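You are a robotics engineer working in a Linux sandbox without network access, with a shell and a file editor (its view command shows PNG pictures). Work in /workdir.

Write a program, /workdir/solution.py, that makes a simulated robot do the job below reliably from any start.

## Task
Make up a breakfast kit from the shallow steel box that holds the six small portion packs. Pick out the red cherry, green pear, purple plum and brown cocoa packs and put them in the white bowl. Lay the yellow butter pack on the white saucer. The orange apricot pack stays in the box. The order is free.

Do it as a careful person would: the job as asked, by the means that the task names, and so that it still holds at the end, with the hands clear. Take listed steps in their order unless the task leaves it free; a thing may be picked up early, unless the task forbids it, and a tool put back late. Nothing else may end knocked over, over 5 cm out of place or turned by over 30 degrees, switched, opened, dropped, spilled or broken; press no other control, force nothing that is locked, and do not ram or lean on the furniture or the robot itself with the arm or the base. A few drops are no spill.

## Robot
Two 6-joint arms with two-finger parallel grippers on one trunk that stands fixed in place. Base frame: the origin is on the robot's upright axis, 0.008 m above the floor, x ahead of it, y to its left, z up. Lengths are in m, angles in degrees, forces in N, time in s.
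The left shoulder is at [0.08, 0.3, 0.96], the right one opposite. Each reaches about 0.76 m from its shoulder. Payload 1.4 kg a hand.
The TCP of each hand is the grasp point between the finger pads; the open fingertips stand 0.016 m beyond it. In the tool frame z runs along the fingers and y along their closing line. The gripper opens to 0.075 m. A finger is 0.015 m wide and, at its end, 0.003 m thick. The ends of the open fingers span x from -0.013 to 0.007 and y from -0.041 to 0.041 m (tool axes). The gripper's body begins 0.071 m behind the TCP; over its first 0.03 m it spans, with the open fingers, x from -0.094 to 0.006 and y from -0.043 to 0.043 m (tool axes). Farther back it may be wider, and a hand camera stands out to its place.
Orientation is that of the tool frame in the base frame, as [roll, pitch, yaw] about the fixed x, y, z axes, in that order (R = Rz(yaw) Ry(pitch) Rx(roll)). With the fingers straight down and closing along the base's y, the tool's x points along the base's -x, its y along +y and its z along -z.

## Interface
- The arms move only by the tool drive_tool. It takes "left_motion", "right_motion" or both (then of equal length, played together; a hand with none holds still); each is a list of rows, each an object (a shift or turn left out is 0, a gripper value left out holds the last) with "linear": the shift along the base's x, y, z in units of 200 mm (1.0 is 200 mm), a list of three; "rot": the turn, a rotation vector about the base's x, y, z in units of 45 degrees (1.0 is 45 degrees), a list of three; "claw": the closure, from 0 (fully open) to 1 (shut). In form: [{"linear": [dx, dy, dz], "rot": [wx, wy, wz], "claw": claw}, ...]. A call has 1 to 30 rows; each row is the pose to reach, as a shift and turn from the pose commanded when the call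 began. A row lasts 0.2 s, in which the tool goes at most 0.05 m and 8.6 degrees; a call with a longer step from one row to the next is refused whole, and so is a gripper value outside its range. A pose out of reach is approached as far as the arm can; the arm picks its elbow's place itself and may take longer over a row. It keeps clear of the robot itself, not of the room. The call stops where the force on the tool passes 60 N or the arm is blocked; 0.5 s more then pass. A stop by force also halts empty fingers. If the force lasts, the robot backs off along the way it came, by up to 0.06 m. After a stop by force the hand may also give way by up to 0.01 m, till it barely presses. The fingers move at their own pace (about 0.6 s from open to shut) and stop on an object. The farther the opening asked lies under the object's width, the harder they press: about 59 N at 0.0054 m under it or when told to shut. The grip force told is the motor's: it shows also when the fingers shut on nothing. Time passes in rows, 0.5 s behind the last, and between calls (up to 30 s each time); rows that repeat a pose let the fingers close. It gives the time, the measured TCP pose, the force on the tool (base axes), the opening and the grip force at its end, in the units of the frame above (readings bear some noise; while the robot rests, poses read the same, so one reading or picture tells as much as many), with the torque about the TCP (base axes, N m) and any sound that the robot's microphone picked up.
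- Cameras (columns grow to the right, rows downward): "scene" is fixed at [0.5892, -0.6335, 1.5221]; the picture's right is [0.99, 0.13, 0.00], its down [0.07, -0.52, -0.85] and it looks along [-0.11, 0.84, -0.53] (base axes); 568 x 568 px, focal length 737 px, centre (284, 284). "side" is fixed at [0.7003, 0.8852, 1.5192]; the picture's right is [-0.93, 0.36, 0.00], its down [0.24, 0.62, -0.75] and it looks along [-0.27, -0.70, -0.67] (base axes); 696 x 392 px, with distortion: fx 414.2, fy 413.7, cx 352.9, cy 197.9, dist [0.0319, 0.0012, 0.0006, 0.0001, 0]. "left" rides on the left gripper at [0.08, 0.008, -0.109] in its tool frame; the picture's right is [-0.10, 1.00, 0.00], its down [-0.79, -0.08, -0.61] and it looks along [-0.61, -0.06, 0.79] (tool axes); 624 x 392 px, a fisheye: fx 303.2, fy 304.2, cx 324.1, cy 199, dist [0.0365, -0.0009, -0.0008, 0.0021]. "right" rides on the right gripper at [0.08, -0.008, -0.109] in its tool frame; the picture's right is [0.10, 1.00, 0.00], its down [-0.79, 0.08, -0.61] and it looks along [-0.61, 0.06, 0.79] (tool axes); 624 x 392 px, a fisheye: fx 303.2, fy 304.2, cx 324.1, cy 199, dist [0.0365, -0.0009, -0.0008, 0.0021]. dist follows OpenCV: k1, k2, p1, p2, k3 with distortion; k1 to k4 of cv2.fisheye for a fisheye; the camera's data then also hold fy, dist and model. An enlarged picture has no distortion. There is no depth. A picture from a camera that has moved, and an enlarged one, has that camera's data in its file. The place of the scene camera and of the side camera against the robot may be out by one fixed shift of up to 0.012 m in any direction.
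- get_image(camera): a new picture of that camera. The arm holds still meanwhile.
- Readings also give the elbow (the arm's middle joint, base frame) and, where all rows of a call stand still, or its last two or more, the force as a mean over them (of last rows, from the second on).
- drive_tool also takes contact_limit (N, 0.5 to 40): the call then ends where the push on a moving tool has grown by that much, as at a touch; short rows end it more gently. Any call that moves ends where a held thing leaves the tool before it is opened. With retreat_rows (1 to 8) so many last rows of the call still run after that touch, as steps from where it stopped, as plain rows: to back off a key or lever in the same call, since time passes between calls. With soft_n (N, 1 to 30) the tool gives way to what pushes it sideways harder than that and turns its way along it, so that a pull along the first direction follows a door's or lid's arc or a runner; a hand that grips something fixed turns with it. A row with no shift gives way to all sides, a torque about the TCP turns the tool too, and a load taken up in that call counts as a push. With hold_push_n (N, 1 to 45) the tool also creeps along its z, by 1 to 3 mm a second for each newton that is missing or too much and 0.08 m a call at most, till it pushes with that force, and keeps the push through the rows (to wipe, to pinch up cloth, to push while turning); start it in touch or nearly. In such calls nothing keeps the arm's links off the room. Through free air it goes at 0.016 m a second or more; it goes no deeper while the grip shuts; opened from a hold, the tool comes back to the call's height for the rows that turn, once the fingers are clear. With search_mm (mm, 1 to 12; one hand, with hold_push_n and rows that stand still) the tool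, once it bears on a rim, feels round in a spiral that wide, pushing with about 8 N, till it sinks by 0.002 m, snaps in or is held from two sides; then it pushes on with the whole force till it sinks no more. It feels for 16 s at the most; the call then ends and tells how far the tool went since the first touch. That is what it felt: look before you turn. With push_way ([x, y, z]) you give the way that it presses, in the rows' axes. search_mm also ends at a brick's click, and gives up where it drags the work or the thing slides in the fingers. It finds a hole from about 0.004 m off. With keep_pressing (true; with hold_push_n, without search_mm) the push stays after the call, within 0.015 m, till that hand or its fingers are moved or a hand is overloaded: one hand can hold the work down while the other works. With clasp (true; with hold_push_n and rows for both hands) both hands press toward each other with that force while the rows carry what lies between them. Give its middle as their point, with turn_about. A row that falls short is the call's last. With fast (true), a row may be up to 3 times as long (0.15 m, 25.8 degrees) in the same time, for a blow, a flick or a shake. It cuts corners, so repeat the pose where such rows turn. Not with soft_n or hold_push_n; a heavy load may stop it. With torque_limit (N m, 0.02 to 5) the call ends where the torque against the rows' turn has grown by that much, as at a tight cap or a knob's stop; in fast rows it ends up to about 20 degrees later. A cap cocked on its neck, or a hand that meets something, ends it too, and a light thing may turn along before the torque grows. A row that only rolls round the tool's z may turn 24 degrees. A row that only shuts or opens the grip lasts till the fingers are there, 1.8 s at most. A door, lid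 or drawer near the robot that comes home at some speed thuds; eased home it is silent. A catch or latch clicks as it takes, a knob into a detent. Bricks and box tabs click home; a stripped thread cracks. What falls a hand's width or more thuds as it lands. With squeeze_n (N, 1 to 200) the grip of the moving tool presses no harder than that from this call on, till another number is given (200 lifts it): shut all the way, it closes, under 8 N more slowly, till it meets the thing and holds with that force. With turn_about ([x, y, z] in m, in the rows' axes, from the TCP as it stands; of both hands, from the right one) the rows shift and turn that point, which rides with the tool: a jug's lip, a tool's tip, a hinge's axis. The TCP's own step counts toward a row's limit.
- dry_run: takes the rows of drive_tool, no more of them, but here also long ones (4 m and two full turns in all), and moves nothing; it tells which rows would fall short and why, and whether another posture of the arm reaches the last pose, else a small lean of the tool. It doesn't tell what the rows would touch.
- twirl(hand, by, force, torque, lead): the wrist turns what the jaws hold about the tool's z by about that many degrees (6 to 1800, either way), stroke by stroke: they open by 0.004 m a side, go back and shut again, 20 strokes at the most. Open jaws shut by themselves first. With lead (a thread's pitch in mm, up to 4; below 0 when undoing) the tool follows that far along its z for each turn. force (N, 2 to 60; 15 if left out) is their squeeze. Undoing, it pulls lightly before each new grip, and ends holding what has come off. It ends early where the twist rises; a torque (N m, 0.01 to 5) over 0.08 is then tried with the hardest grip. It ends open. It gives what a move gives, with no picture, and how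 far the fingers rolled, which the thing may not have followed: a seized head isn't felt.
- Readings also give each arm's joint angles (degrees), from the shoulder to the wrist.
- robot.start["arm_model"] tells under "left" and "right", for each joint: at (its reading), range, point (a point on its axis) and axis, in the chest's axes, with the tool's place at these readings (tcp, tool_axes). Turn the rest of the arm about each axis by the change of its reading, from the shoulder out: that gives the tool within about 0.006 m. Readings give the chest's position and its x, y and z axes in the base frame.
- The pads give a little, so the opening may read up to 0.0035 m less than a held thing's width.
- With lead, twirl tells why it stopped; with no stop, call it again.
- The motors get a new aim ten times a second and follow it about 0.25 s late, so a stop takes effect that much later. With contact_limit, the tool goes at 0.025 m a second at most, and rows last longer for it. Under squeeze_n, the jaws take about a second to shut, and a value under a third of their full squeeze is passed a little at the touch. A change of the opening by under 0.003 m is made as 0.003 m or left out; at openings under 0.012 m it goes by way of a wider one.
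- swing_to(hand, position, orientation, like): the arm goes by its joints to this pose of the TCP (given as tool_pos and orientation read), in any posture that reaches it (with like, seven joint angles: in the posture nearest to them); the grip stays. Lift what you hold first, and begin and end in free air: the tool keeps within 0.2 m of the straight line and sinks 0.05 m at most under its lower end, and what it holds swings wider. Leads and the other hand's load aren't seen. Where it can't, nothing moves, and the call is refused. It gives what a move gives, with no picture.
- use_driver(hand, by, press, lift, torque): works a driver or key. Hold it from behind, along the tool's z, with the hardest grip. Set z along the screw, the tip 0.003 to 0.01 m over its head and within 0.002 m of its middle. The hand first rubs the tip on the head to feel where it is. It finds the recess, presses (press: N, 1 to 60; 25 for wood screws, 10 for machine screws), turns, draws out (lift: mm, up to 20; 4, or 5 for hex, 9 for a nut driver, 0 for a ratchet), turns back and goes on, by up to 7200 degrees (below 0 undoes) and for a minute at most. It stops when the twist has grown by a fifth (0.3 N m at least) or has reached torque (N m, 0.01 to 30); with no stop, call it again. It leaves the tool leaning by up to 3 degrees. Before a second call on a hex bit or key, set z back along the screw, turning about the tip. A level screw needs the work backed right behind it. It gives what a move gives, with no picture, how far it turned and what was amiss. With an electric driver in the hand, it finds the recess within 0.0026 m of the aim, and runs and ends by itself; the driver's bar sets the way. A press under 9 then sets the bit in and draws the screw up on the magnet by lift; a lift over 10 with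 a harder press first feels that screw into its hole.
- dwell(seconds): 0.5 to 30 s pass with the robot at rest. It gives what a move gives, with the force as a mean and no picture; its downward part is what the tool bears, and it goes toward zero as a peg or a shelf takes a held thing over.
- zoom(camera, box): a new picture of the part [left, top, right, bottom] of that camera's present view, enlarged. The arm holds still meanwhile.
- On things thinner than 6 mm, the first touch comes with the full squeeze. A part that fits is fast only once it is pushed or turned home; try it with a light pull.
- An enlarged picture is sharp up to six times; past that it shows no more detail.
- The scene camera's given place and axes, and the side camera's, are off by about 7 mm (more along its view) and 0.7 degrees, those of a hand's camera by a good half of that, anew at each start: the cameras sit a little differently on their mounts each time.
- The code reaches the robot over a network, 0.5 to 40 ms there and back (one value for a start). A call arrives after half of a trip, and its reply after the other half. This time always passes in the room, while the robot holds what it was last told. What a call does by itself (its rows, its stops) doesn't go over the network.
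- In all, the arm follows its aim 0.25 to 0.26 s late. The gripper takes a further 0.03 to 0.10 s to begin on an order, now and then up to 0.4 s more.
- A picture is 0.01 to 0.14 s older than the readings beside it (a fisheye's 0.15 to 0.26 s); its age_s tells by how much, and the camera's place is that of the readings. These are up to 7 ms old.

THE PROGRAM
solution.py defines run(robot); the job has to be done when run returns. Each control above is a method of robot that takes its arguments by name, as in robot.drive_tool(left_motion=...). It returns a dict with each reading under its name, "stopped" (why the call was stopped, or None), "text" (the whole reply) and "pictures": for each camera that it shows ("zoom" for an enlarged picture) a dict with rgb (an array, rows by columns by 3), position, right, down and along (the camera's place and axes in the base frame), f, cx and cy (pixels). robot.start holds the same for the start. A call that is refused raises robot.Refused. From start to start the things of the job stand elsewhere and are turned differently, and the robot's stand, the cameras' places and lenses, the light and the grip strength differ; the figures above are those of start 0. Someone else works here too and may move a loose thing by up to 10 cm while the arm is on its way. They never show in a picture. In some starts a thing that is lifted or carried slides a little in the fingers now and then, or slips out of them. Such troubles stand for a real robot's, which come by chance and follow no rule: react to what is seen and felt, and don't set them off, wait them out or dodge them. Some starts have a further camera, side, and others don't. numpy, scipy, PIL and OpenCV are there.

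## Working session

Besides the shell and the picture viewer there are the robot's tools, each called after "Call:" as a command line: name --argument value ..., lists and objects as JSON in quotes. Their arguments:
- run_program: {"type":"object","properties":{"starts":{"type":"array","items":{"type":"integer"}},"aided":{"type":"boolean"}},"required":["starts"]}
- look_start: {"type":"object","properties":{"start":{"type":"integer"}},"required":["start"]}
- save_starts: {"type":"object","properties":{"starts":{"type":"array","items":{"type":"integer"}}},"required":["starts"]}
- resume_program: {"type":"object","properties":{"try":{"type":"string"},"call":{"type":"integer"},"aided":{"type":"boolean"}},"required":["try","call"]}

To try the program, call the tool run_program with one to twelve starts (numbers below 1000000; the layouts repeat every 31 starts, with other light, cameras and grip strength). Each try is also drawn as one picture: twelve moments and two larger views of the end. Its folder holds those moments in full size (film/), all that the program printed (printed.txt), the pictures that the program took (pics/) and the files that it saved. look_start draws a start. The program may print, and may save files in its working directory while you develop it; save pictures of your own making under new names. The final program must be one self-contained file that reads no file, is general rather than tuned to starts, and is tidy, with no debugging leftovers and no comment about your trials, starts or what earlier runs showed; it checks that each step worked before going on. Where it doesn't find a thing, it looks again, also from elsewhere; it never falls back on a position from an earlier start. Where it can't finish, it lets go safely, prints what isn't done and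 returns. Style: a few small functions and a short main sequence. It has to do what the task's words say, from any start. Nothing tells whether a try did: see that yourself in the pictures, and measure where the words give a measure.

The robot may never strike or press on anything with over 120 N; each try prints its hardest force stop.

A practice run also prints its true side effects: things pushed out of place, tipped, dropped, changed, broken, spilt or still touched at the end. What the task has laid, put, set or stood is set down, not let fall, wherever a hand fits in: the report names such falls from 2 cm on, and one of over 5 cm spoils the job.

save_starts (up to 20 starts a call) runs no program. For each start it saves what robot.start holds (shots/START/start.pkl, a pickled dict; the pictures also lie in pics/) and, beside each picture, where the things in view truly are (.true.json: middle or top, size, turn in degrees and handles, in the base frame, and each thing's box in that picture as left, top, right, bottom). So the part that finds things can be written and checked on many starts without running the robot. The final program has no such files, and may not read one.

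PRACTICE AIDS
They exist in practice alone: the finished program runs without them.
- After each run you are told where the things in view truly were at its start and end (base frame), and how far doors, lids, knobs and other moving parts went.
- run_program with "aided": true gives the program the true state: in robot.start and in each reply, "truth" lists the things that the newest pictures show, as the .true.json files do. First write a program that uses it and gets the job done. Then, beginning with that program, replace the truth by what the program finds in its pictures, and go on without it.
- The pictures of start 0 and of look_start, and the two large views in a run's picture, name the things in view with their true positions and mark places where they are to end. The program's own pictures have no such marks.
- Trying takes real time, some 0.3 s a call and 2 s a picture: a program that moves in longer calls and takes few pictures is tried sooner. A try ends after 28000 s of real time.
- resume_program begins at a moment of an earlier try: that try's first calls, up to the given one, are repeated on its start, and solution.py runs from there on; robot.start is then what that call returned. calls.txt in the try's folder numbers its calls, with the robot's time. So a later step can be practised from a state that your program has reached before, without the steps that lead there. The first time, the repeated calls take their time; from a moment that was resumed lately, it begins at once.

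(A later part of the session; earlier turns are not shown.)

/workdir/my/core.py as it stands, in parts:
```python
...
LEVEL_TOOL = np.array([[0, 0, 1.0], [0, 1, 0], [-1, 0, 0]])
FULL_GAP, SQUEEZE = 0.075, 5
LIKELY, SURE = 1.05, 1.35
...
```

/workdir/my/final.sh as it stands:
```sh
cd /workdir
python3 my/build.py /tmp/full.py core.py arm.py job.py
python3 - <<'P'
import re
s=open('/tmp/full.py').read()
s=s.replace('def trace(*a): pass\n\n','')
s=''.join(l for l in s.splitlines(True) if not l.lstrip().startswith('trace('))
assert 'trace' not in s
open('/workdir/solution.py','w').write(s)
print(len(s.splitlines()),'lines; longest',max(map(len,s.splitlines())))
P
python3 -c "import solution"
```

```bash
cd /workdir && cat my/arm.py
```

```text
# ---------------------------------------------------------------- the arm

def overreach(q, span):
    """About how far a pose lies too far out for the elbow or for the wrist, which bends less when it is rolled."""
    bend = q[..., 3] - np.interp(np.abs(q[..., 5]), [30, 60], [85, 77])
    return np.maximum(span - LONGEST_SPAN, 0.002 * bend).clip(0)


class Arm:
    """One arm. Its pose is the reading, turned by the skew that its camera has measured."""

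    def __init__(self, robot, hand):
        self.robot, self.hand, self.reading = robot, hand, robot.start
        self.shoulder = SHOULDER * [1, 1 if hand == "left" else -1, 1]
        self.skew, self.mount, self.mount_clarity = np.eye(3), np.zeros(3), 0.4
        self.home, self.aim, self.lead, self.load = self.pose, self.pose, np.zeros(6), None

    @property
    def pose(self):
        R = rot("xyz", *self.reading[self.hand + "_orientation"])
        return frame(self.skew @ R, self.reading[self.hand + "_tool_pos"])

    @property
    def gap(self):
        return self.reading[self.hand + "_grip_width"]

    def points(self):
        return np.r_[hand_points(self.gap), np.zeros((0, 3)) if self.load is None else self.load]

    def joints(self, R, p):
        """Joint angles for tool poses, and the span from shoulder to wrist that they need."""
        R = self.skew.T @ R
        wrist = p - R @ WRIST_TO_TCP - self.shoulder
        M = rot("Z", -heading(wrist)) @ R @ LEVEL_TOOL.T
        pitch = np.arctan2(-M[..., 2, 0], M[..., 0, 0])
        yaw, roll = np.arcsin(M[..., 1, 0].clip(-1, 1)), np.arctan2(-M[..., 1, 2], M[..., 1, 1])
        upper, fore, last = LINKS
        z = np.hypot(wrist[..., 0], wrist[..., 1]) - SHOULDER_OFFSET - 1j * wrist[..., 2] - last * np.exp(1j * pitch)
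        elbow = np.arccos(((abs(z) ** 2 - upper ** 2 - fore ** 2) / (2 * upper * fore)).clip(-1, 1))
        lift = np.angle(z) - np.angle(upper + fore * np.exp(1j * elbow))
        bend = pitch - lift - elbow - np.radians(FOREARM_BEND)
        return np.stack([heading(wrist), *np.degrees([lift, elbow, bend, yaw, roll])], -1), abs(z)

    def angles(self, pose):
        return self.joints(pose[:3, :3], pose[:3, 3])[0]

    def pose_at(self, q):
        pitches = np.cumsum(q[1:4]) + [0, 0, FOREARM_BEND]
        z = SHOULDER_OFFSET + LINKS @ np.exp(1j * np.radians(pitches))
        R = rot("Z", q[0]) @ rot("YZX", pitches[2], q[4], q[5]) @ LEVEL_TOOL
        return frame(self.skew @ R, self.shoulder + way(q[0]) * z.real - UP * z.imag + R @ WRIST_TO_TCP)

    def strain(self, R, p):
        """A cost for tool poses: 0 within easy reach, infinite out of reach."""
        q, span = self.joints(R, p)
        possible = (np.abs(q[..., [0, 3, 4, 5]]) < [100, 82, 75, 110]).all(-1) & (overreach(q, span) == 0)
        return np.where(possible, np.maximum(span - 0.495, 0) / 0.016, np.inf)

    def above(self, pose, height):
        """The pose raised by that much, and drawn in as far as the reach demands."""
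        R, p = pose[:3, :3], pose[:3, 3] + height * UP
        for _ in range(8):
            q, span = self.joints(R, p)
            p = p - way(q[0]) * overreach(q, span)
        return frame(R, p)

    def clear_of(self, pose, level):
        return self.above(pose, max(level - apply(pose, self.points())[:, 2].min(), 0))

    def path(self, start, goal):
        steps = int(max(np.linalg.norm(goal[:3, 3] - start[:3, 3]) / 0.025,
                        np.linalg.norm(rotvec(goal[:3, :3] @ start[:3, :3].T)) / 4)) + 2
        return [self.pose_at(q) for q in np.linspace(self.angles(start), self.angles(goal), steps + 1)[1:]]

    def led(self, q):
        """The aim, as the robot reads poses, that pulls the joints to these angles against their friction."""
        pose = self.pose_at(q + self.lead)
        return frame(self.skew.T @ pose[:3, :3], pose[:3, 3])

    def play(self, aims, gap):
        """One call. The aim that it leaves is put right by the reading: a little each time, fully after a stop."""
        claw = {} if gap is None else {"claw": float(1 - min(gap / FULL_GAP, 1))}
        rows = [{"linear": ((T - self.aim)[:3, 3] / 0.2).tolist(),
                 "rot": (rotvec(T[:3, :3] @ self.aim[:3, :3].T) / 45).tolist(), **claw} for T in aims]
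        self.reading = self.robot.drive_tool(**{self.hand + "_motion": rows + rows[-1:]}, squeeze_n=SQUEEZE)
        stopped = self.reading["stopped"]
        self.lead = self.lead * (not stopped)
        trace("drive", self, aims[-1])
        fell_short = stopped or "out of reach" in self.reading["text"]
        self.aim = between(aims[-1], self.led(self.angles(self.pose)), 1 if fell_short else TRUST_IN_READING)
        if stopped:
            raise Setback(stopped)

    def drive(self, poses, gap=None):
        """Goes through the poses; the first row takes up the slack of the joints."""
        for first in range(0, len(poses), 28):
            q, aims = self.angles(self.pose), []
            for pose in poses[first:first + 28]:
                q, step = self.angles(pose), self.angles(pose) - q
                self.lead = (self.lead + 10 * step).clip(-DEAD_BAND, DEAD_BAND)
                aims.append(self.led(q))
            self.play([between(self.aim, aims[0], 0.5), *aims], gap)

    def move(self, goal, gap=None):
        self.drive(self.path(self.pose, goal), gap)

    def travel(self, goal, level, gap=None):
        """Goes up to the level, across, and down to the goal; straight there if it is about underneath."""
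        offset = goal - self.pose
        if np.linalg.norm(offset[:2, 3]) < max(0.012, -offset[2, 3] / 2) and np.abs(offset[:3, :3]).max() < 0.15:
            return self.move(goal, gap)
        if apply(self.pose, self.points())[:, 2].min() < level - 0.008:
            self.move(self.clear_of(self.pose, level))
        over = self.clear_of(goal, level)
        self.drive([self.clear_of(T, level) for T in self.path(self.pose, over)], gap)
        if over[2, 3] > goal[2, 3]:
            self.move(goal)

    def withdraw(self):
        if np.linalg.norm((self.pose - self.home)[:2, 3]) > 0.02:
            self.travel(self.clear_of(self.home, SHOULDER[2]), SHOULDER[2])

    def set_gap(self, gap):
        self.play([self.aim] * 7, gap)

    def look(self, box=None):
        picture = take_picture(self.robot, self.hand, box)
        tool = self.pose
        about_tcp = frame(self.skew, tool[:3, 3] - self.skew @ tool[:3, 3])
        if self.mount_clarity < 0.85 and self.load is None and box == AT_FINGERTIPS:
            clarity, mount = mount_error(View(picture, about_tcp), tool, self.gap)
            trace("mount", clarity, mount * 1000)
            if clarity > self.mount_clarity:
                self.mount_clarity, self.mount = clarity, mount
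        return View(picture, frame(p=tool[:3, :3] @ self.mount) @ about_tcp)


def take_picture(robot, camera, box=None):
    if box is None:
        return robot.get_image(camera=camera)["pictures"][camera]
    return robot.zoom(camera=camera, box=box)["pictures"]["zoom"]
```

```bash
cd /workdir && cat my/job.py
```

```text
# ---------------------------------------------------------------- the map

class Scene:
    """Poses of the packs' middles, and of the rims of box, bowl and saucer."""

    def __init__(self):
        self.pose, self.size, self.radius, self.seat = {}, {}, {}, {}
        self.hunch = dict.fromkeys(INK, np.eye(4))
        self.scale, self.untouched, self.tumbled = 1.0, set(INK), set()

    @property
    def counter(self):
        return self.pose["box"][2, 3] - BOX[2]

    @property
    def level(self):
        return self.counter + TRAVEL_HEIGHT

    @property
    def pack(self):
        return PACK * [self.scale, self.scale, 1]

    def place(self, name):
        return self.pose[name][:3, 3]

    def lid(self, name):
        return self.pose[name] @ frame(p=UP * PACK[2] / 2)

    def bulk(self, name):
        return spread(self.pose[name][:3, :3], self.size[name])

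    def note(self, name, pose):
        """Notes a pack with its axes renamed, so that z is the one that points up most."""
        order = np.roll(range(3), 2 - np.abs(pose[2, :3]).argmax())
        R = pose[:3, order] * ([1, 1, 1] if pose[2, order[2]] > 0 else [1, -1, -1])
        self.pose[name], self.size[name], self.hunch[name] = frame(R, pose[:3, 3]), self.pack[order], pose
        self.tumbled.add(name)

    def note_lid(self, name, lid):
        self.note(name, lid @ frame(p=-UP * PACK[2] / 2))
        if lid[2, 2] > 0.8:
            self.tumbled.remove(name)

    def heights(self, points, skip=None):
        """The height of what lies under each point."""
        def outside(name, size):
            local = (points - self.place(name)) @ levelled(self.pose[name])[:3, :2]
            return np.maximum(np.abs(local[..., 0]) - size[0] / 2, np.abs(local[..., 1]) - size[1] / 2)

        top = np.interp(outside("box", BOX), [-BOX_RIM - 0.005, -BOX_RIM - 0.001, 0.005, 0.006],
                        [BOX_FLOOR, BOX[2], BOX[2], 0])
        for kind, r in self.radius.items():
            x, y, z = np.moveaxis(points - self.place(kind), -1, 0)
            out, wall = np.hypot(x, y), [DISH_FLAT[kind] * r, r]
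            over = out < np.interp(z, [-DISH_HEIGHT[kind], 0], wall) + 0.007
            top = np.maximum(top, over * np.interp(out, wall, [DISH_FLOOR[kind], DISH_HEIGHT[kind]]))
        top += self.counter
        for name, size in self.size.items():
            if name != skip:
                normal = self.pose[name][:3, 2]
                face = points[..., 2] + ((self.place(name) - points) @ normal + size[2] / 2) / normal[2]
                top = np.maximum(top, face - 5 * outside(name, size).clip(0))
        return top

    def floors(self, eye, point, name):
        """The heights at which a pack may rest that is seen at the point."""
        ray = along_ray(eye, point, self.counter + np.arange(0.007, 0.07, 0.004)[:, None])
        around = ray[:, None] + block([0.03, 0.03, 0], (5, 5, 1))
        under = self.heights(around, name)
        return np.unique([self.counter + BOX_FLOOR, *under[np.abs(around[..., 2] - under - 0.013) < 0.012].round(3)])

    def lies_in(self, name, holder):
        if name not in self.pose or holder not in self.pose:
            return False
        x, y, z = apply(np.linalg.inv(self.pose[holder]), self.place(name))
        if holder == "box":
            return abs(x) < BOX[0] / 2 and abs(y) < BOX[1] / 2
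        return np.hypot(x, y) < DISH_INSIDE[holder] * self.radius[holder] and z > DISH_FLOOR[holder] - DISH_HEIGHT[holder] - 0.003

    def within_bounds(self, point):
        """Whether a pack may have got there."""
        return any(np.linalg.norm((point - self.place(holder))[:2]) < reach
                   for holder, reach in (("box", 0.22), ("bowl", 0.12), ("saucer", 0.14)))

    def follow(self, lids):
        """Moves the box and its packs as far as the lids agree that their seats in it have moved."""
        old = {n: self.pose["box"] @ self.seat[n] for n in lids if n in self.seat}
        shift = {n: np.linalg.norm((lids[n] - old[n])[:2, 3]) for n in old}
        moves = [levelled(lids[n]) @ np.linalg.inv(levelled(old[n])) for n in old]
        groups = [[n for n in old if np.linalg.norm((move @ old[n] - lids[n])[:3, 3]) < 0.008] for move in moves]
        group = max(groups, key=lambda g: len(g) - shift[g[0]], default=[])
        if len(group) > 1 or any(shift[n] < 0.018 for n in group):
            R = rot("Z", heading(sum(lids[n][:3, :3] @ old[n][0, :3] for n in group)))
            move = frame(R, np.mean([lids[n][:3, 3] - R @ old[n][:3, 3] for n in group], 0))
            trace("follow", group, heading(R[:, 0]), (apply(move, self.place("box")) - self.place("box")) * 1000)
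            self.shift("box", move)
            self.note_seats({n: lids[n] for n in lids if n not in group})
            for kind in self.radius:
                self.shift(kind, frame(p=UP * (self.counter + DISH_HEIGHT[kind] - self.place(kind)[2])))

    def note_seats(self, lids):
        self.seat.update({name: np.linalg.inv(self.pose["box"]) @ lid for name, lid in lids.items()})

    def shift(self, holder, move):
        for name in [n for n in self.size if self.lies_in(n, holder)] + [holder]:
            self.pose[name] = move @ self.pose[name]


def enlarge(look, view, spot, radius):
    box = view.box_around(spot, radius)
    return look(box) if min(box[2] - box[0], box[3] - box[1]) > 12 else view


def survey_box(scene, look, view):
    """Finds the packs by colour and print, then the box around them, whose size gives the scale."""
    for spot in colour_spots(view, "pear", np.array([0.3, 0, SHOULDER[2] - 0.1]), 0.75, 5):
        close = enlarge(look, view, spot, 0.19)
        lids = find_lids(close, lid_guesses(close, frame(p=spot), 0.17, 1.0), 1.0)
        if len(lids) < 3:
            continue
        middle = np.median([lid[:3, 3] for lid in lids.values()], 0)
        rim, yaws = middle + UP * (BOX[2] - BOX_FLOOR - PACK[2]), np.arange(0, 180, 1.5)
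        for _ in range(2):
            match, box = max((fit_box(close, rim, yaw) for yaw in yaws), key=itemgetter(0))
            yaws = heading(box[:3, 0]) + np.arange(-1.5, 1.6, 0.25)
        trace("box", match, box[:3, 3], list(lids))
        if match > 0.25:
            scene.pose["box"], height = box, box[2, 3] - BOX[2] + BOX_FLOOR + PACK[2]
            scene.scale = (height - close.eye[2]) / (middle[2] - close.eye[2])
            for name, lid in lids.items():
                scene.note_lid(name, frame(levelled(lid)[:3, :3], along_ray(close.eye, lid[:3, 3], height)))
            scene.note_seats({name: scene.lid(name) for name in lids})
            return


def survey_dishes(scene, look, view, kinds):
    """Tells the bowl by its yellow rim and the saucer by its blue one."""
    centre, kinds = scene.place("box"), set(kinds)
    for spot in find_circles(view, centre, 0.42, np.arange(0.058, 0.081, 0.003), 8):
        if kinds and (rim := fit_rim(enlarge(look, view, spot, 0.1), spot, 0.068)):
            middle, radius, warmth = rim
            kind = "bowl" if warmth > 0 else "saucer"
            middle = along_ray(view.eye, middle, scene.counter + DISH_HEIGHT[kind])
            radius *= (middle[2] - view.eye[2]) / (centre[2] - view.eye[2])
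            if kind in kinds and abs(warmth) > 0.15 and abs(radius / DISH_RADIUS[kind] - 1) < 0.15:
                scene.pose[kind], scene.radius[kind] = frame(p=middle), radius
                kinds.remove(kind)
    return not kinds


def fixed_cameras(robot):
    return [lambda box=None, camera=camera: View(take_picture(robot, camera, box))
            for camera in ("scene", "side") if camera in robot.start["pictures"]]


def viewpoints(robot, arms):
    """Ways to look: by the fixed cameras, then by each hand from several places high up."""
    yield from fixed_cameras(robot)
    for arm in arms:
        for azimuth in (0, 25, -25):
            pose = frame(tool_axes(azimuth, 25), arm.shoulder + 0.38 * way(azimuth) + 0.08 * UP)
            arm.travel(pose, SHOULDER[2])
            yield arm.look
        yield from fixed_cameras(robot)
        arm.withdraw()


def survey(robot, arms, scene):
    for look in viewpoints(robot, arms):
        view = look()
        if "box" not in scene.pose:
            survey_box(scene, look, view)
        if "box" in scene.pose and survey_dishes(scene, look, view, set(DISH_RADIUS) - set(scene.radius)):
            trace("survey", scene)
            return
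    raise Setback("can't find the " + ", ".join(n for n in ("box", *DISH_RADIUS) if n not in scene.pose))


# ---------------------------------------------------------------- planning

def posed(R, p, points):
    return points @ np.swapaxes(R, -1, -2) + p[:, None]


def plan_view(arm, scene, spot, nearest, swing=0):
    """A pose from which the hand camera sees the spot beyond the fingertips, from near and steeply."""
    slope, distance = combinations(np.arange(37.5, 81, 2.5), np.arange(nearest, 0.6, 0.01))
    azimuth = heading(spot - arm.shoulder) + swing
    R = tool_axes(azimuth, slope - 6 - np.degrees(0.055 / distance))
    p = spot - distance[:, None] * tool_axes(azimuth, slope)[..., 2] - R @ HAND_CAMERA
    too_low = posed(R, p, arm.points())[..., 2].min(1) < scene.level
    best = (0.2 * arm.strain(R, p) + 50 * too_low + ((slope - 35) / 17) ** 2 + 8 * distance).argmin()
    trace("view", slope[best], distance[best])
    return arm.above(frame(R[best], p[best]), 0)


def plan_grasp(arm, scene, name, wanted_tilt):
    """The tool pose and the opening that take the pack with the least risk."""
    perched = scene.place(name)[2] - scene.size[name][2] / 2 > scene.counter + BOX_FLOOR + PACK[2] * 0.6
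    shares, rooms = [0.65] if perched else [1, 0.65], [0.011, 0.008, 0.005, 0.003]
    side, swivel, lean, tilt, back, share, left, right = combinations(
        range(4), [0, -20, 20], [0, -10, 10], np.arange(10, 56, 2.5), [0, 0.12, 0.24, -0.2], shares, rooms, rooms)
    across, size = scene.pose[name][:3, side % 2].T, scene.size[name]
    azimuth, width, length, depth = heading(across) + 90 + 180 * (side // 2), size[side % 2], size[1 - side % 2], share * size[2]
    R = tool_axes(azimuth + swivel, tilt, lean)
    askew = np.degrees(np.arccos(np.abs((R[..., 1] * across).sum(1)).clip(0, 1)))
    gap = width + left + right + 0.0005 * askew
    tip = scene.place(name) - (back * length + 0.005)[:, None] * way(azimuth) + (left - right)[:, None] / 2 * R[..., 1]
    p = tip - R @ FINGERTIP + UP * (np.abs(R[:, 2, 1]) * gap / 2 + 0.0005 + size[2] / 2 - depth)[:, None]
    cost = (arm.strain(R, p) + tilt / 30 + (np.maximum(wanted_tilt - tilt, 0) / 20) ** 2 + 3 * np.abs(back) + askew / 15
            + np.abs(lean) / 18 + 0.02 / depth + 0.0016 / left + 0.0016 / right + np.where(gap > FULL_GAP, np.inf, 0)
            - 0.5 * way(azimuth + swivel) @ way(heading(scene.place(name) - arm.shoulder)))
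    best = (np.inf,)
    for part in np.array_split(np.argsort(cost), 100):
        if cost[part[0]] >= best[0]:
            break
        shut = hand_points(0)
        points = posed(R[part], p[part], shut + (hand_points(1) - shut) * gap[part, None, None])
        hit = (scene.heights(points, name) - points[..., 2]).max(1).clip(0)
        best = min(best, *zip(cost[part] + 300 * hit, hit, part))
    if best[0] == np.inf or best[1] > (0.003 if scene.lies_in(name, JOB[name]) else 0.008):
        raise Setback("the fingers can't get at it")
    i = best[2]
    trace("grasp", name, best[0], dict(hit=best[1] * 1000, az=(azimuth[i] + 180) % 360 - 180, w=width[i] * 1000, sw=swivel[i], lean=lean[i], tilt=tilt[i], back=back[i], sh=share[i], l=left[i] * 1000, r=right[i] * 1000, askew=askew[i], span=arm.joints(R[i], p[i])[1]))
    return frame(R[i], p[i]), gap[i], width[i]


def plan_entry(scene, name, grasp, gap):
    """From where the fingers come to the pack and take it away: from above, or slantwise under a rim."""
    aside, azimuth = combinations([0, 0.015, 0.03, 0.05], range(0, 360, 30))
    offsets = 0.06 * UP + aside[:, None] * way(azimuth)
    sweep = np.linspace(offsets / 10, offsets, 10)[:, :, None]
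    hand, pack = apply(grasp, hand_points(gap)) + sweep, apply(scene.pose[name], block(scene.size[name])) + sweep
    touches = (scene.heights(hand) > hand[..., 2]).sum((0, 2)) + (scene.heights(pack, name) > pack[..., 2]).sum((0, 2))
    best = (touches + 300 * aside).argmin()
    trace("entry", aside[best], azimuth[best], touches[best], touches[0])
    return frame(p=offsets[best] if aside[best] else CLEARANCE * UP) @ grasp


def plan_release(arm, scene, name, held):
    """The tool pose that sets the held pack down lowest and flattest in its dish."""
    kind = JOB[name]
    others = sum(scene.lies_in(n, kind) for n in scene.size if n != name)
    outward = heading(scene.place(kind) - arm.shoulder)
    azimuth, tilt, lean, nearer = combinations(outward + np.arange(-30, 31, 15), np.arange(10, 71, 2.5),
                                               [0, -10, 10], np.arange(0, 0.036, 0.007))
    R = tool_axes(azimuth, tilt, lean)
    aside = (kind == "bowl") * 0.017 * (-1) ** others * way(azimuth + 90)
    p = scene.place(kind) + 0.1 * UP + aside - nearer[:, None] * way(outward) - R @ held[:3, 3]
    pack = apply(held, block(scene.size[name]))
    points = posed(R, p, np.r_[pack, hand_points(arm.gap + 0.008)])
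    rise = scene.heights(points, name) - points[..., 2]
    pack_rests, hand_is_clear = rise[:, :len(pack)].max(1), rise[:, len(pack):].max(1) + 0.002
    p[:, 2] += np.maximum(pack_rests - 0.004, hand_is_clear)
    fall, slant = (hand_is_clear - pack_rests).clip(0), np.degrees(np.arccos((R @ held[:3, 2])[:, 2].clip(-1, 1)))
    height = p[:, 2] + (R @ held[:3, 3])[:, 2] - scene.counter
    cost = (arm.strain(R, p) + 100 * fall + 60 * height + (slant / 25) ** 2 + 40 * nearer
            + np.abs(azimuth - outward) / 100 + np.abs(lean) / 30)
    i = cost.argmin()
    if cost[i] == np.inf:
        raise Setback(f"the {kind} is out of reach")
    trace("release", name, cost[i], dict(az=azimuth[i] - outward, tilt=tilt[i], lean=lean[i], near=nearer[i] * 1000, fall=fall[i] * 1000, slant=slant[i], height=height[i] * 1000, span=arm.joints(R[i], p[i])[1]))
    return frame(R[i], p[i])


def tilt_to_reach(arm, spot):
    tilt = np.arange(10, 71, 2.5)
    strain = arm.strain(tool_axes(heading(spot - arm.shoulder), tilt), spot)
    return tilt[(strain.clip(0, 100) + tilt / 10 - (strain == np.inf) * tilt / 5).argmin()]


# ---------------------------------------------------------------- the steps

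def read_lids(arm, scene, view, guesses):
    """Measures lids. Those that lie flat show the hand's skew and the map's shift."""
    lids = find_lids(view, guesses, scene.scale)
    flat = [n for n in lids if n in scene.untouched and lids[n][2, 2] > 0.98]
    if flat:
        R, tcp = turn(np.degrees(np.cross(np.median([lids[n][:3, 2] for n in flat], 0), UP))), arm.pose[:3, 3]
        fix = frame(R, tcp - R @ tcp)
        arm.skew, view.pose, lids = R @ arm.skew, fix @ view.pose, {n: fix @ lid for n, lid in lids.items()}
        scene.follow({n: lids[n] for n in flat})
    for name, lid in lids.items():
        scene.note_lid(name, lid)
    trace("packs", arm, scene, list(lids))
    return lids


def sight_lids(arm, scene, view, spot):
    known = [(0.6, n, scene.lid(n)) for n in scene.size if view.shows(scene.place(n))]
    guesses = lid_guesses(view, frame(p=spot + UP * PACK[2] / 2), 0.15, scene.scale)
    return read_lids(arm, scene, view, [*guesses, *known])


def sight_pack(arm, scene, name):
    """Measures the pack by its print or else by its colour and edges. A weak fit is only kept as a hunch."""
    view, hunch = arm.look(AT_FINGERTIPS), scene.hunch[name]
    if name in sight_lids(arm, scene, view, hunch[:3, 3]):
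        return True
    fits = [fit_body(view, name, patch, scene.floors(view.eye, patch, name), scene.pack, hunch[:3, :3])
            for patch in colour_spots(view, name, hunch[:3, 3], 0.11, 2)
            if slope_of(patch - view.eye) < 70 and scene.within_bounds(patch)]
    for match, pose in sorted((fit for fit in fits if fit[0] > LIKELY), key=itemgetter(0), reverse=True):
        faces = [pose @ frame(R, R @ UP * PACK[2] / 2) for R in rot("XZ", [0, 0, 180, 180], [0, 180, 0, 180])]
        lids = read_lids(arm, scene, view, [(1, name, T) for T in faces if T[:3, 2] @ (view.eye - T[:3, 3]) > 0])
        if name in lids:
            return True
        if not lids:
            scene.hunch[name] = pose
            if match > SURE:
                scene.note(name, pose)
                trace("packs", arm, scene, [name])
            return match > SURE
    return False


def sight_dish(arm, scene, kind):
    """Measures the dish by its rim. A flat view isn't trusted to tell small changes of distance."""
    view, radius = arm.look(), scene.radius[kind]
    for spot in find_circles(view, scene.place(kind), 0.12, radius * np.array([0.94, 0.98, 1.02]), 3):
        rim = fit_rim(view, spot, radius)
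        if rim and abs(rim[1] / radius - 1) < 0.12:
            shift, ray = rim[0] - scene.place(kind), rim[0] - view.eye
            if slope_of(ray) > 62:
                shift -= np.clip(shift @ way(heading(ray)), -0.03, 0.03) * way(heading(ray))
            scene.shift(kind, frame(p=shift))
            trace("dish", scene, kind, shift * 1000, rim[1] / radius, rim[2], slope_of(ray))
            return True
    trace("no dish", kind)
    return False


def places_to_look(robot, scene, name):
    """Where the pack should be, then wherever the fixed cameras show its colour, then all around."""
    spot = scene.place(name if name in scene.pose else "box").copy()
    yield spot
    for look in fixed_cameras(robot):
        yield from filter(scene.within_bounds, colour_spots(look(), name, spot, 0.25, 2))
    yield from map(scene.place, ("box", "bowl", "saucer"))


def locate_pack(arm, scene, name):
    for spot in places_to_look(arm.robot, scene, name):
        scene.hunch[name] = frame(scene.hunch[name][:3, :3], spot)
        for distance, swing in ((0.2, 0), (0.28, 0), (0.2, 40), (0.2, -40)):
            arm.travel(plan_view(arm, scene, scene.hunch[name][:3, 3], distance, swing), scene.level, FULL_GAP)
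            if sight_pack(arm, scene, name):
                return
    raise Setback("it isn't to be seen")


def locate_dish(arm, scene, kind):
    for distance in (0.2, 0.3):
        arm.travel(plan_view(arm, scene, scene.place(kind), distance), scene.level)
        if sight_dish(arm, scene, kind):
            return
    if not any(survey_dishes(scene, look, look(), [kind]) for look in fixed_cameras(arm.robot)):
        raise Setback(f"the {kind} isn't to be seen")


def approach(arm, scene, name):
    """Hovers over the pack, as low as lets the camera see it, and looks again; gives the grasp."""
    wanted_tilt = min(tilt_to_reach(arm, scene.place(JOB[name]) * [1, 1, 0] + UP * (scene.counter + 0.025)), 48)
    for _ in range(4):
        grasp, gap, width = plan_grasp(arm, scene, name, wanted_tilt)
        height = np.interp(slope_of(grasp[:3, 2]), [20, 36], [0.035, 0.08]) if scene.lies_in(name, "box") else 0.08
        arm.travel(arm.above(grasp, height), scene.level, gap)
        expected, bulk = scene.place(name), scene.bulk(name)
        if not sight_pack(arm, scene, name):
            trace("unread", name)
            locate_pack(arm, scene, name)
        shift = scene.place(name) - expected
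        if np.linalg.norm(shift) < 0.015 and np.linalg.norm(scene.bulk(name) - bulk) < 0.17:
            return arm.above(frame(p=shift) @ grasp, 0), gap, width
    raise Setback("it doesn't lie still")


def pick(arm, scene, name, grasp, gap, width):
    """Closes the fingers on the pack; gives its pose in the hand."""
    scene.untouched.discard(name)
    entry = arm.above(plan_entry(scene, name, grasp, gap), 0)
    arm.travel(entry, scene.level, gap)
    arm.move(grasp)
    blocked = arm.pose[2, 3] > grasp[2, 3] + 0.01
    if not blocked:
        arm.set_gap(0)
    if blocked or abs(arm.gap - width) > 0.005:
        arm.set_gap(gap)
        arm.move(entry)
        raise Setback("the fingers didn't get hold of it")
    held = np.linalg.inv(arm.pose) @ scene.pose[name]
    held[1, 3] = 0
    arm.load = apply(held, block(scene.size[name]))
    return held, entry


def lower_into_dish(arm, scene, name, held):
    """Carries the pack low, looks whether the dish still stands there, and sets the pack down."""
    kind = JOB[name]
    level = scene.counter + max(DISH_HEIGHT[kind], BOX[2]) + CLEARANCE
    for _ in range(3):
        expected = scene.place(kind)
        arm.travel(arm.clear_of(plan_release(arm, scene, name, held), level), level)
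        if not sight_dish(arm, scene, kind):
            locate_dish(arm, scene, kind)
        if np.linalg.norm(scene.place(kind) - expected) < 0.015:
            break
    release = plan_release(arm, scene, name, held)
    arm.travel(arm.above(release, 0.02), level)
    arm.move(release)


def let_go(arm, scene, name, held):
    """Opens the fingers and lifts them clear; notes where the pack should now be."""
    pose, arm.load = arm.pose @ held, None
    pose[2, 3] = min(pose[2, 3], scene.heights(pose[:3, 3], name) + 0.015)
    scene.hunch[name], scene.pose[name] = pose @ np.linalg.inv(scene.pose[name]) @ scene.hunch[name], pose
    arm.set_gap(arm.gap + 0.009)
    arm.move(arm.above(arm.pose, 0.03))


def carry(arm, scene, name):
    """Takes the pack to its dish. After a setback, a pack still in the hand is put back."""
    grasp, gap, width = approach(arm, scene, name)
    held, entry = pick(arm, scene, name, grasp, gap, width)
    try:
        arm.move(entry)
        lower_into_dish(arm, scene, name, held)
    except Setback:
        arm.set_gap(0)
        if arm.gap > width / 2:
            arm.travel(entry, scene.level)
            arm.move(arm.above(grasp, 0.003))
        raise
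    finally:
        let_go(arm, scene, name, held)


@contextmanager
def attempt(robot, what):
    """Reports a setback and goes on."""
    try:
        yield
    except (Setback, robot.Refused) as setback:
        print(f"{what}: {setback}")


def serve(arm, scene, name):
    """Tries till the pack has been set down in its dish; one that falls on the way is taken up again."""
    for _ in range(4):
        with attempt(arm.robot, name):
            locate_dish(arm, scene, JOB[name])
            locate_pack(arm, scene, name)
            carry(arm, scene, name)
            locate_dish(arm, scene, JOB[name])
            sight_pack(arm, scene, name)
            if scene.lies_in(name, JOB[name]):
                return
        check_box(arm, scene)


def check_box(arm, scene):
    middle = scene.place("box") - UP * (BOX[2] - BOX_FLOOR - PACK[2] / 2)
    with attempt(arm.robot, "box"):
        arm.travel(plan_view(arm, scene, middle, 0.28), scene.level, FULL_GAP)
        sight_lids(arm, scene, arm.look(AT_FINGERTIPS), middle)


def misplaced(scene):
    return [name for name in INK if not scene.lies_in(name, JOB.get(name, "box"))]


def make_kit(arm, scene):
    check_box(arm, scene)
    for _ in range(2):
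        if to_do := [name for name in JOB if name in misplaced(scene)]:
            for name in to_do:
                serve(arm, scene, name)
            check_box(arm, scene)


def run(robot):
    arms, scene = [Arm(robot, "left"), Arm(robot, "right")], Scene()
    with attempt(robot, "stopped"):
        survey(robot, arms, scene)
        nearer, other = sorted(arms, key=lambda arm: np.linalg.norm(arm.shoulder - scene.place("box")))
        other.withdraw()
        make_kit(nearer, scene)
    for arm in arms:
        with attempt(robot, arm.hand + " arm"):
            arm.withdraw()
    faults = [f"the {name} pack isn't known to be in the {JOB.get(name, 'box')}" for name in misplaced(scene)]
    faults += ["the butter pack isn't known to lie lid up"] * ("butter" in scene.tumbled)
    print("not done: " + "; ".join(faults) if faults else "done")
```

```bash
cd /workdir && sed -i 's/^FULL_GAP, SQUEEZE = 0.075, 5$/FULL_GAP, SQUEEZE = 0.075, 15/' my/core.py && grep -n "SQUEEZE" my/*.py | head; sh my/final.sh; cat my/dev.py; cat my/noside.py; cat my/bi.sh; cat my/inject.py; cat my/build.py; cat my/ev.py; cat my/tr.sh; ls; ls runs 2>/dev/null | tail -5
```

```text
my/arm.py:87:        self.reading = self.robot.drive_tool(**{self.hand + "_motion": rows + rows[-1:]}, squeeze_n=SQUEEZE)
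my/arm_old.py:83:            self.reading = self.robot.drive_tool(**{self.hand + "_motion": rows + rows[-1:]}, squeeze_n=SQUEEZE)
my/core.py:41:FULL_GAP, SQUEEZE = 0.075, 15
my/lib.py:49:FULL_GAP, SQUEEZE = 0.075, 5
my/lib.py:502:        self.reading = self.robot.drive_tool(**{self.hand + "_motion": rows + rows[-1:]}, squeeze_n=SQUEEZE)
1035 lines; longest 130


# ---- development harness
import pickle, traceback, time
np.set_printoptions(precision=3, suppress=True, linewidth=250)
LOG, TRUTH, NPIC, DRV, RAW = [], {}, [0], [], []
def _f(x):
    if isinstance(x, dict): return ' '.join(f'{k}={_f(v)}' for k, v in x.items())
    if isinstance(x, (float, np.floating)): return f'{x:.3g}'
    return str(x)
def _err(scene, n):
    key = {'box': 'fruit pan', 'bowl': 'cereal bowl', 'saucer': 'saucer'}.get(n, n + ' portion')
    if key not in TRUTH: return f'{n[:3]} {scene.place(n)}'
    t = TRUTH[key]; c = np.array(t['centre'])
    if n not in INK: c[2] = t['foot_top_z'][1]
    return f'{n[:3]} {np.round((scene.place(n) - c) * 1000).astype(int)}'
OUT = []
def say(*a): OUT.append(' '.join(_f(x) for x in a))
def trace(tag, *a):
    if tag == 'drive':
        arm, A = a; o = ''; T = arm.pose_at(arm.angles(frame(arm.skew @ A[:3, :3], A[:3, 3])) - arm.lead); DRV.append((T, arm.pose, arm.lead, arm.gap, NPIC[0])); r = arm.reading; P = arm.pose
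        say(f'#{NPIC[0]} to', T[:3, 3], 'tilt', np.degrees(np.arccos(-T[2, 2])), 'err', np.round((P[:3, 3] - T[:3, 3]) * 1000, 1), 'Fz', r[arm.hand + '_wrist_force'][2], 'gap', arm.gap, o, r['stopped'] or '', [f'{k}:{v}' for k, v in r.items() if 'reach' in k or 'sound' in k or 'hear' in k] or '')
    elif tag == 'survey':
        s = a[0]; say('survey scale', s.scale, s.radius, *[_err(s, n) for n in s.pose])
    elif tag == 'packs':
        arm, s, names = a; say(f'  #{NPIC[0]} packs skew', np.round(rotvec(arm.skew), 1), *[_err(s, n) for n in names + ['box']])
    elif tag == 'dish': say(f'  #{NPIC[0]} dish', _err(a[0], a[1]), *a[2:])
    elif tag == 'body':
        say('   body', a[0], a[1], a[2][:3, 3], 'tilt', np.degrees(np.arccos(abs(a[2][2, 2]).clip(0, 1)))); LOG[-1].setdefault('fits', []).append(a)
    elif tag == 'lid':
        if a[1] > 0.55: say('      lid', *a)
    else: say('  ', tag, *a)
class Spy:
    def __init__(s, robot): s.robot = robot; s.start = robot.start; s.Refused = robot.Refused; s.see(robot.start)
    def see(s, r):
        for t in r.get('truth') or []:
            old = TRUTH.get(t['name'])
            if old and 'size' in t and t['name'] != 'egg' and np.linalg.norm(np.subtract(old['centre'], t['centre'])) > 0.003: say('        TRUE', t['name'], t['centre'], t['yaw'], t['tilt'], 'was', old['centre'])
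            TRUTH[t['name']] = t
    def __getattr__(s, k):
        def call(**kw):
            r = getattr(s.robot, k)(**kw); NPIC[0] += 1; s.see(r)
            if k == 'drive_tool': RAW.append((NPIC[0], kw, {a: b for a, b in r.items() if a not in ('pictures', 'truth')}))
            return r
        return call
_look = Arm.look
def look(self, box=None):
    v = _look(self, box)
    LOG.append(dict(n=NPIC[0], lens={k: x for k, x in v.lens.items() if k != 'rgb'}, pose=v.pose, tool=self.pose, gap=self.gap, truth=dict(TRUTH), scene=pickle.loads(pickle.dumps(SC[0].__dict__)) if SC else None))
    return v
Arm.look = look
SC = []
_init = Scene.__init__
def init(self): _init(self); SC[:] = [self]
Scene.__init__ = init
_run, _print = run, print
def print(*a): say('PRINT', *a); SAID.append(' '.join(map(str, a)))
SAID = []
def run(robot):
    t = time.process_time(); LOG.clear(); DRV.clear(); TRUTH.clear(); OUT.clear(); NPIC[0] = 0; RAW[:] = [(0, {}, {a: b for a, b in robot.start.items() if a not in ('pictures', 'truth')})]
    try: _run(Spy(robot))
    except Exception: print(traceback.format_exc()[-900:])
    _print('; '.join(dict.fromkeys(x[:60] for x in SAID[:-1]))[:400], len(SAID), SAID[-1:]); SAID.clear()
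    open('trace.txt', 'w').write('\n'.join(OUT) + '\n'); pickle.dump(LOG, open('log.pkl', 'wb')); pickle.dump(DRV, open('drv.pkl', 'wb')); pickle.dump(RAW, open('raw.pkl', 'wb'))

# ---- practice only: as if there were no side camera
_fixed = fixed_cameras
def fixed_cameras(robot): return _fixed(robot)[:1]
cd /workdir; python3 my/build.py my/lib.py core.py arm.py job.py && python3 my/build.py solution.py core.py arm.py job.py dev.py inject.py && python3 -c "import solution"

# ---- practice only: lets each pack go once in mid-carry, to test the recovery
_play, _carry, CUR = Arm.play, carry, {}
def carry(arm, scene, name):
    if CUR.get('scene') is not scene: CUR.clear(); CUR.update(scene=scene, done=set(), rng=np.random.default_rng(int(abs(arm.home[0, 3] * 1e4 + scene.place('box')[1] * 1e3)) + SEED))
    CUR['name'] = name; _carry(arm, scene, name)
def play(self, aims, gap):
    if self.load is not None and np.linalg.norm((aims[-1] - aims[0])[:2, 3]) > 0.06 and CUR['name'] not in CUR['done'] and CUR['name'] != SPARE:
        CUR['done'].add(CUR['name'])
        d = np.array([np.linalg.norm((aims[-1] - a)[:2, 3]) for a in aims]); want = CUR['rng'].uniform(0.06, min(d[0], 0.16 if CUR['rng'].random() < 0.5 else 0.3))
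        k = max(int((d > want).sum()), 1); f = np.clip((d[k - 1] - want) / (d[k - 1] - d[k] + 1e-9), 0, 1)
        _play(self, aims[:k] + [between(aims[k - 1], aims[k], f)], None)
        _play(self, [self.aim] * 3, self.gap + 0.02)
        raise Setback('INJ')
    _play(self, aims, gap)
Arm.play = play
SEED = 0
SPARE = 'butter'
import sys,textwrap
p=open('/workdir/my/labels.txt').read()
P='\n'.join(f'    "{l}"' for l in textwrap.wrap(p,105))
s=''.join(open('/workdir/my/'+f).read() for f in sys.argv[2:]).replace('@PRINT@',P)
open(sys.argv[1],'w').write(s)
import re,sys
L=open(f'/workdir/runs/{sys.argv[1]}/trace.txt').read().split('\n'); a,b=(int(x) for x in sys.argv[2:4]) if len(sys.argv)>2 else (0,9999)
n=0; true={}; out=[]; dirty={}; held=False
def flush():
    if dirty: out.append('   T '+' | '.join(f'{k} {v}' for k,v in dirty.items())); dirty.clear()
for l in L:
    l=re.sub(' +',' ',l.strip()); m=re.match(r'#(\d+)',l)
    if m: n=int(m[1])
    if not a<=n<=b: continue
    if l.startswith('TRUE side'): pass
    elif l.startswith('TRUE'):
        m=re.match(r'TRUE (.*?) \[(.*?)\] (\S+) (\S+) was',l); dirty[m[1].replace(' portion','').replace('cereal ','').replace('fruit pan','box')]=' '.join(str(round(float(x)*1000)) for x in m[2].split(','))+f' y{m[3]} t{m[4]}'
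    elif ' packs ' in l: last=l
    elif l.startswith('body'): body=l; bn=n
    elif l.startswith('grasp'):
        flush(); nm=l.split()[1]; e=re.search(nm[:3]+r' (\[.*?\])',last); eb=re.search(r'box (\[.*?\])',last)
        out.append(f'{n} G {nm} e{e[1] if e else "?"} box{eb[1]} '+('BODY ' if 'bn' in dir() and bn==n else '')+' '.join(l.split()[2:-1]).replace('=','').replace(' sw0','').replace(' lean0','').replace(' back0 ',' ').replace(' sh1','').replace(' hit0 ',' ').replace(' l11 r11',''))
    elif l.startswith(('entry','unread')) and not l.startswith('entry 0 0 0'): out.append(f'{n} '+l.replace('0.0','.0'))
    elif l.startswith('PRINT'): flush(); out.append(f'{n} '+l[6:48])
    elif l.startswith(('seen','hidden')): flush(); out.append(f'{n} '+l)
    elif m and ' to ' in l and abs(float(re.search(r'Fz (\S+)',l)[1]))>12: out.append(f'{n} FORCE '+re.search(r'Fz (\S+)',l)[1])
flush(); print(re.sub(r'(\d\.\d)\d+',r'\1','\n'.join(out)).replace("the fingers didn't get hold of it",'MISS'))
#!/bin/bash
grep -v '  lid \|  rim \|  view ' /workdir/runs/$1/trace.txt | sed 's/ portion//; s/  */ /g' | cut -c1-${4:-170} | sed -n "${2:-1},${3:-1000}p"
my
pics
runs
shots
solution.py
start0
021_start25
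022_start21
022_start25
023_start1
023_start41
```

```bash
cd /workdir && cat > my/nofixed.py <<'E'

# ---- practice only: as if the fixed cameras showed nothing during the survey
_fixed, _survey, BLIND = fixed_cameras, survey, [False]
def fixed_cameras(robot): return [] if BLIND[0] else _fixed(robot)
def survey(robot, arms, scene):
    BLIND[0] = True
    try: _survey(robot, arms, scene)
    finally: BLIND[0] = False
E
python3 my/build.py my/lib.py core.py arm.py job.py && python3 my/build.py solution.py core.py arm.py job.py dev.py nofixed.py && python3 -c "import solution"
```

```text
(no output)
```

Call:
run_program --starts '[26,30,3]' --aided true

```text
start 26: the program ran to its end; ended at 237 s after 143 calls; force stops 0; side effects: cherry portion was let fall 3 cm into its place; picture: runs/024_start26/film.png
truly, at the start (base frame, m): cherry portion middle [0.636, 0.389, 0.877], turned 174.0 degrees; cereal bowl middle [0.782, 0.544, 0.894], turned 178.0 degrees; pear portion middle [0.628, 0.309, 0.877], turned 174.0 degrees; plum portion middle [0.619, 0.23, 0.877], turned 174.0 degrees; cocoa portion middle [0.702, 0.302, 0.877], turned 174.0 degrees; butter portion middle [0.712, 0.391, 0.877], turned 174.0 degrees; saucer middle [0.672, 0.08, 0.875], turned -4.0 degrees; probe thermometer middle [0.558, -0.244, 0.876], turned -96.0 degrees; blending pot middle [0.61, -0.523, 0.92], turned 174.0 degrees; salad counter top drawer middle [0.666, -0.258, 0.683], slid to 0.0 (shut 0.0, open 0.46); ice maker switch middle [0.719, -0.122, 0.945], turned to -0.0 degrees (shut 0.0, open 44.0)
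truly, at the end (base frame, m): cherry portion middle [0.785, 0.556, 0.887], turned 174.0 degrees; cereal bowl middle [0.777, 0.542, 0.894], turned 179.0 degrees; pear portion middle [0.774, 0.521, 0.896], turned -167.0 degrees; plum portion middle [0.755, 0.548, 0.898], turned 169.0 degrees; cocoa portion middle [0.764, 0.519, 0.921], turned -178.0 degrees; butter portion middle [0.662, 0.08, 0.882], turned 161.0 degrees; saucer middle [0.673, 0.079, 0.875], turned -4.0 degrees; probe thermometer switch middle [0.521, -0.348, 0.874], turned to -0.0 degrees (shut 0.0, open 44.0); probe thermometer middle [0.558, -0.244, 0.876], turned -96.0 degrees; blending pot middle [0.61, -0.523, 0.92], turned 174.0 degrees; salad counter top drawer middle [0.666, -0.258, 0.683], slid to 0.0 (shut 0.0, open 0.46); ice maker switch middle [0.719, -0.122, 0.945], turned to -0.0 degrees (shut 0.0, open 44.0)
truly, parts that move: salad counter top drawer slides from 0 (shut) to 460 (open) mm: 0 at the start, 0 to 0 on the way, 0 at the end; ice maker switch turns from 0 (shut) to 44 (open) degrees: -0 at the start, -0 to -0 on the way, -0 at the end; probe thermometer switch turns from 0 (shut) to 44 (open) degrees: -0 at the start, -0 to -0 on the way, -0 at the end; plate warmer door turns from 0 (shut) to 100 (open) degrees: 0 at the start, 0 to 0 on the way, 0 at the end; egg boiler switch turns from 0 (shut) to 44 (open) degrees: -0 at the start, -0 to -0 on the way, -0 at the end; plate warmer dial turns from 0 (shut) to 180 (open) degrees: 0 at the start, 0 to 0 on the way, 0 at the end; ice maker lid turns from 0 (shut) to 100 (open) degrees: -0 at the start, -0 to -0 on the way, -0 at the end
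pear: the fingers didn't get hold of it 2 ['done']

start 30: the program ran to its end; ended at 228 s after 134 calls; force stops 0; side effects: none; picture: runs/024_start30/film.png
truly, at the start (base frame, m): cherry portion middle [0.617, -0.161, 0.863], turned 142.0 degrees; cereal bowl middle [0.707, -0.024, 0.881], turned -44.0 degrees; pear portion middle [0.568, -0.224, 0.863], turned 142.0 degrees; plum portion middle [0.518, -0.286, 0.863], turned 142.0 degrees; cocoa portion middle [0.627, -0.27, 0.863], turned 142.0 degrees; butter portion middle [0.682, -0.199, 0.863], turned 142.0 degrees; saucer middle [0.473, -0.449, 0.862], turned 120.0 degrees; apricot portion middle [0.571, -0.341, 0.863], turned 142.0 degrees; fruit pan middle [0.599, -0.248, 0.867], turned -128.0 degrees; ice maker switch middle [0.415, -0.637, 0.932], turned to -0.0 degrees (shut 0.0, open 44.0); plate warmer door middle [0.5, -0.167, 0.49], turned to 0.0 degrees (shut 0.0, open 100.0)
truly, at the end (base frame, m): cherry portion middle [0.697, -0.023, 0.873], turned -153.0 degrees; cereal bowl middle [0.709, -0.03, 0.881], turned -44.0 degrees; pear portion middle [0.716, -0.051, 0.881], turned -162.0 degrees; plum portion middle [0.719, -0.011, 0.887], turned -154.0 degrees; cocoa portion middle [0.72, -0.059, 0.892], turned -163.0 degrees; butter portion middle [0.475, -0.45, 0.868], turned 158.0 degrees; saucer middle [0.473, -0.449, 0.862], turned 120.0 degrees; apricot portion middle [0.571, -0.341, 0.863], turned 142.0 degrees; fruit pan middle [0.599, -0.248, 0.867], turned -128.0 degrees; ice maker switch middle [0.415, -0.637, 0.932], turned to -0.0 degrees (shut 0.0, open 44.0)
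truly, parts that move: ice maker switch turns from 0 (shut) to 44 (open) degrees: -0 at the start, -0 to -0 on the way, -0 at the end; plate warmer door turns from 0 (shut) to 100 (open) degrees: 0 at the start, 0 to 0 on the way, 0 at the end; plate warmer dial turns from 0 (shut) to 180 (open) degrees: 0 at the start, 0 to 0 on the way, 0 at the end; ice maker lid turns from 0 (shut) to 100 (open) degrees: -0 at the start, -0 to -0 on the way, -0 at the end; salad counter top drawer slides from 0 (shut) to 460 (open) mm: 0 at the start, 0 to 0 on the way, 0 at the end
 1 ['done']

start 3: the program ran to its end; ended at 204 s after 125 calls; force stops 0; side effects: cereal bowl was pushed out of place; picture: runs/024_start3/film.png
truly, at the start (base frame, m): cherry portion middle [0.598, 0.438, 0.871], turned 179.0 degrees; cereal bowl middle [0.583, 0.589, 0.889], turned -9.0 degrees; pear portion middle [0.597, 0.358, 0.871], turned 179.0 degrees; plum portion middle [0.595, 0.278, 0.871], turned 179.0 degrees; cocoa portion middle [0.672, 0.356, 0.871], turned 179.0 degrees; butter portion middle [0.673, 0.446, 0.871], turned 179.0 degrees; saucer middle [0.608, 0.123, 0.869], turned -170.0 degrees; probe thermometer middle [0.573, -0.199, 0.871], turned -91.0 degrees; blending pot middle [0.648, -0.473, 0.915], turned 179.0 degrees; salad counter top drawer middle [0.682, -0.204, 0.677], slid to 0.0 (shut 0.0, open 0.46); ice maker switch middle [0.723, -0.065, 0.94], turned to -0.0 degrees (shut 0.0, open 44.0); egg middle [0.606, 0.786, 0.883], turned -177.0 degrees
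truly, at the end (base frame, m): cherry portion middle [0.615, 0.572, 0.881], turned -151.0 degrees; cereal bowl middle [0.629, 0.568, 0.889], turned -10.0 degrees; pear portion middle [0.643, 0.549, 0.889], turned -139.0 degrees; plum portion middle [0.622, 0.587, 0.896], turned -152.0 degrees; cocoa portion middle [0.647, 0.542, 0.901], turned -140.0 degrees; butter portion middle [0.607, 0.122, 0.876], turned 162.0 degrees; saucer middle [0.608, 0.123, 0.869], turned -170.0 degrees; probe thermometer switch middle [0.545, -0.306, 0.869], turned to -0.0 degrees (shut 0.0, open 44.0); probe thermometer middle [0.573, -0.199, 0.871], turned -91.0 degrees; blending pot middle [0.648, -0.473, 0.915], turned 179.0 degrees; salad counter top drawer middle [0.682, -0.204, 0.677], slid to 0.0 (shut 0.0, open 0.46); ice maker switch middle [0.723, -0.065, 0.94], turned to -0.0 degrees (shut 0.0, open 44.0)
truly, parts that move: salad counter top drawer slides from 0 (shut) to 460 (open) mm: 0 at the start, 0 to 0 on the way, 0 at the end; ice maker switch turns from 0 (shut) to 44 (open) degrees: -0 at the start, -0 to -0 on the way, -0 at the end; probe thermometer switch turns from 0 (shut) to 44 (open) degrees: -0 at the start, -0 to -0 on the way, -0 at the end; plate warmer door turns from 0 (shut) to 100 (open) degrees: 0 at the start, 0 to 0 on the way, 0 at the end; plate warmer dial turns from 0 (shut) to 180 (open) degrees: 0 at the start, 0 to 0 on the way, 0 at the end; ice maker lid turns from 0 (shut) to 100 (open) degrees: -0 at the start, -0 to -0 on the way, -0 at the end
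 1 ['done']
```

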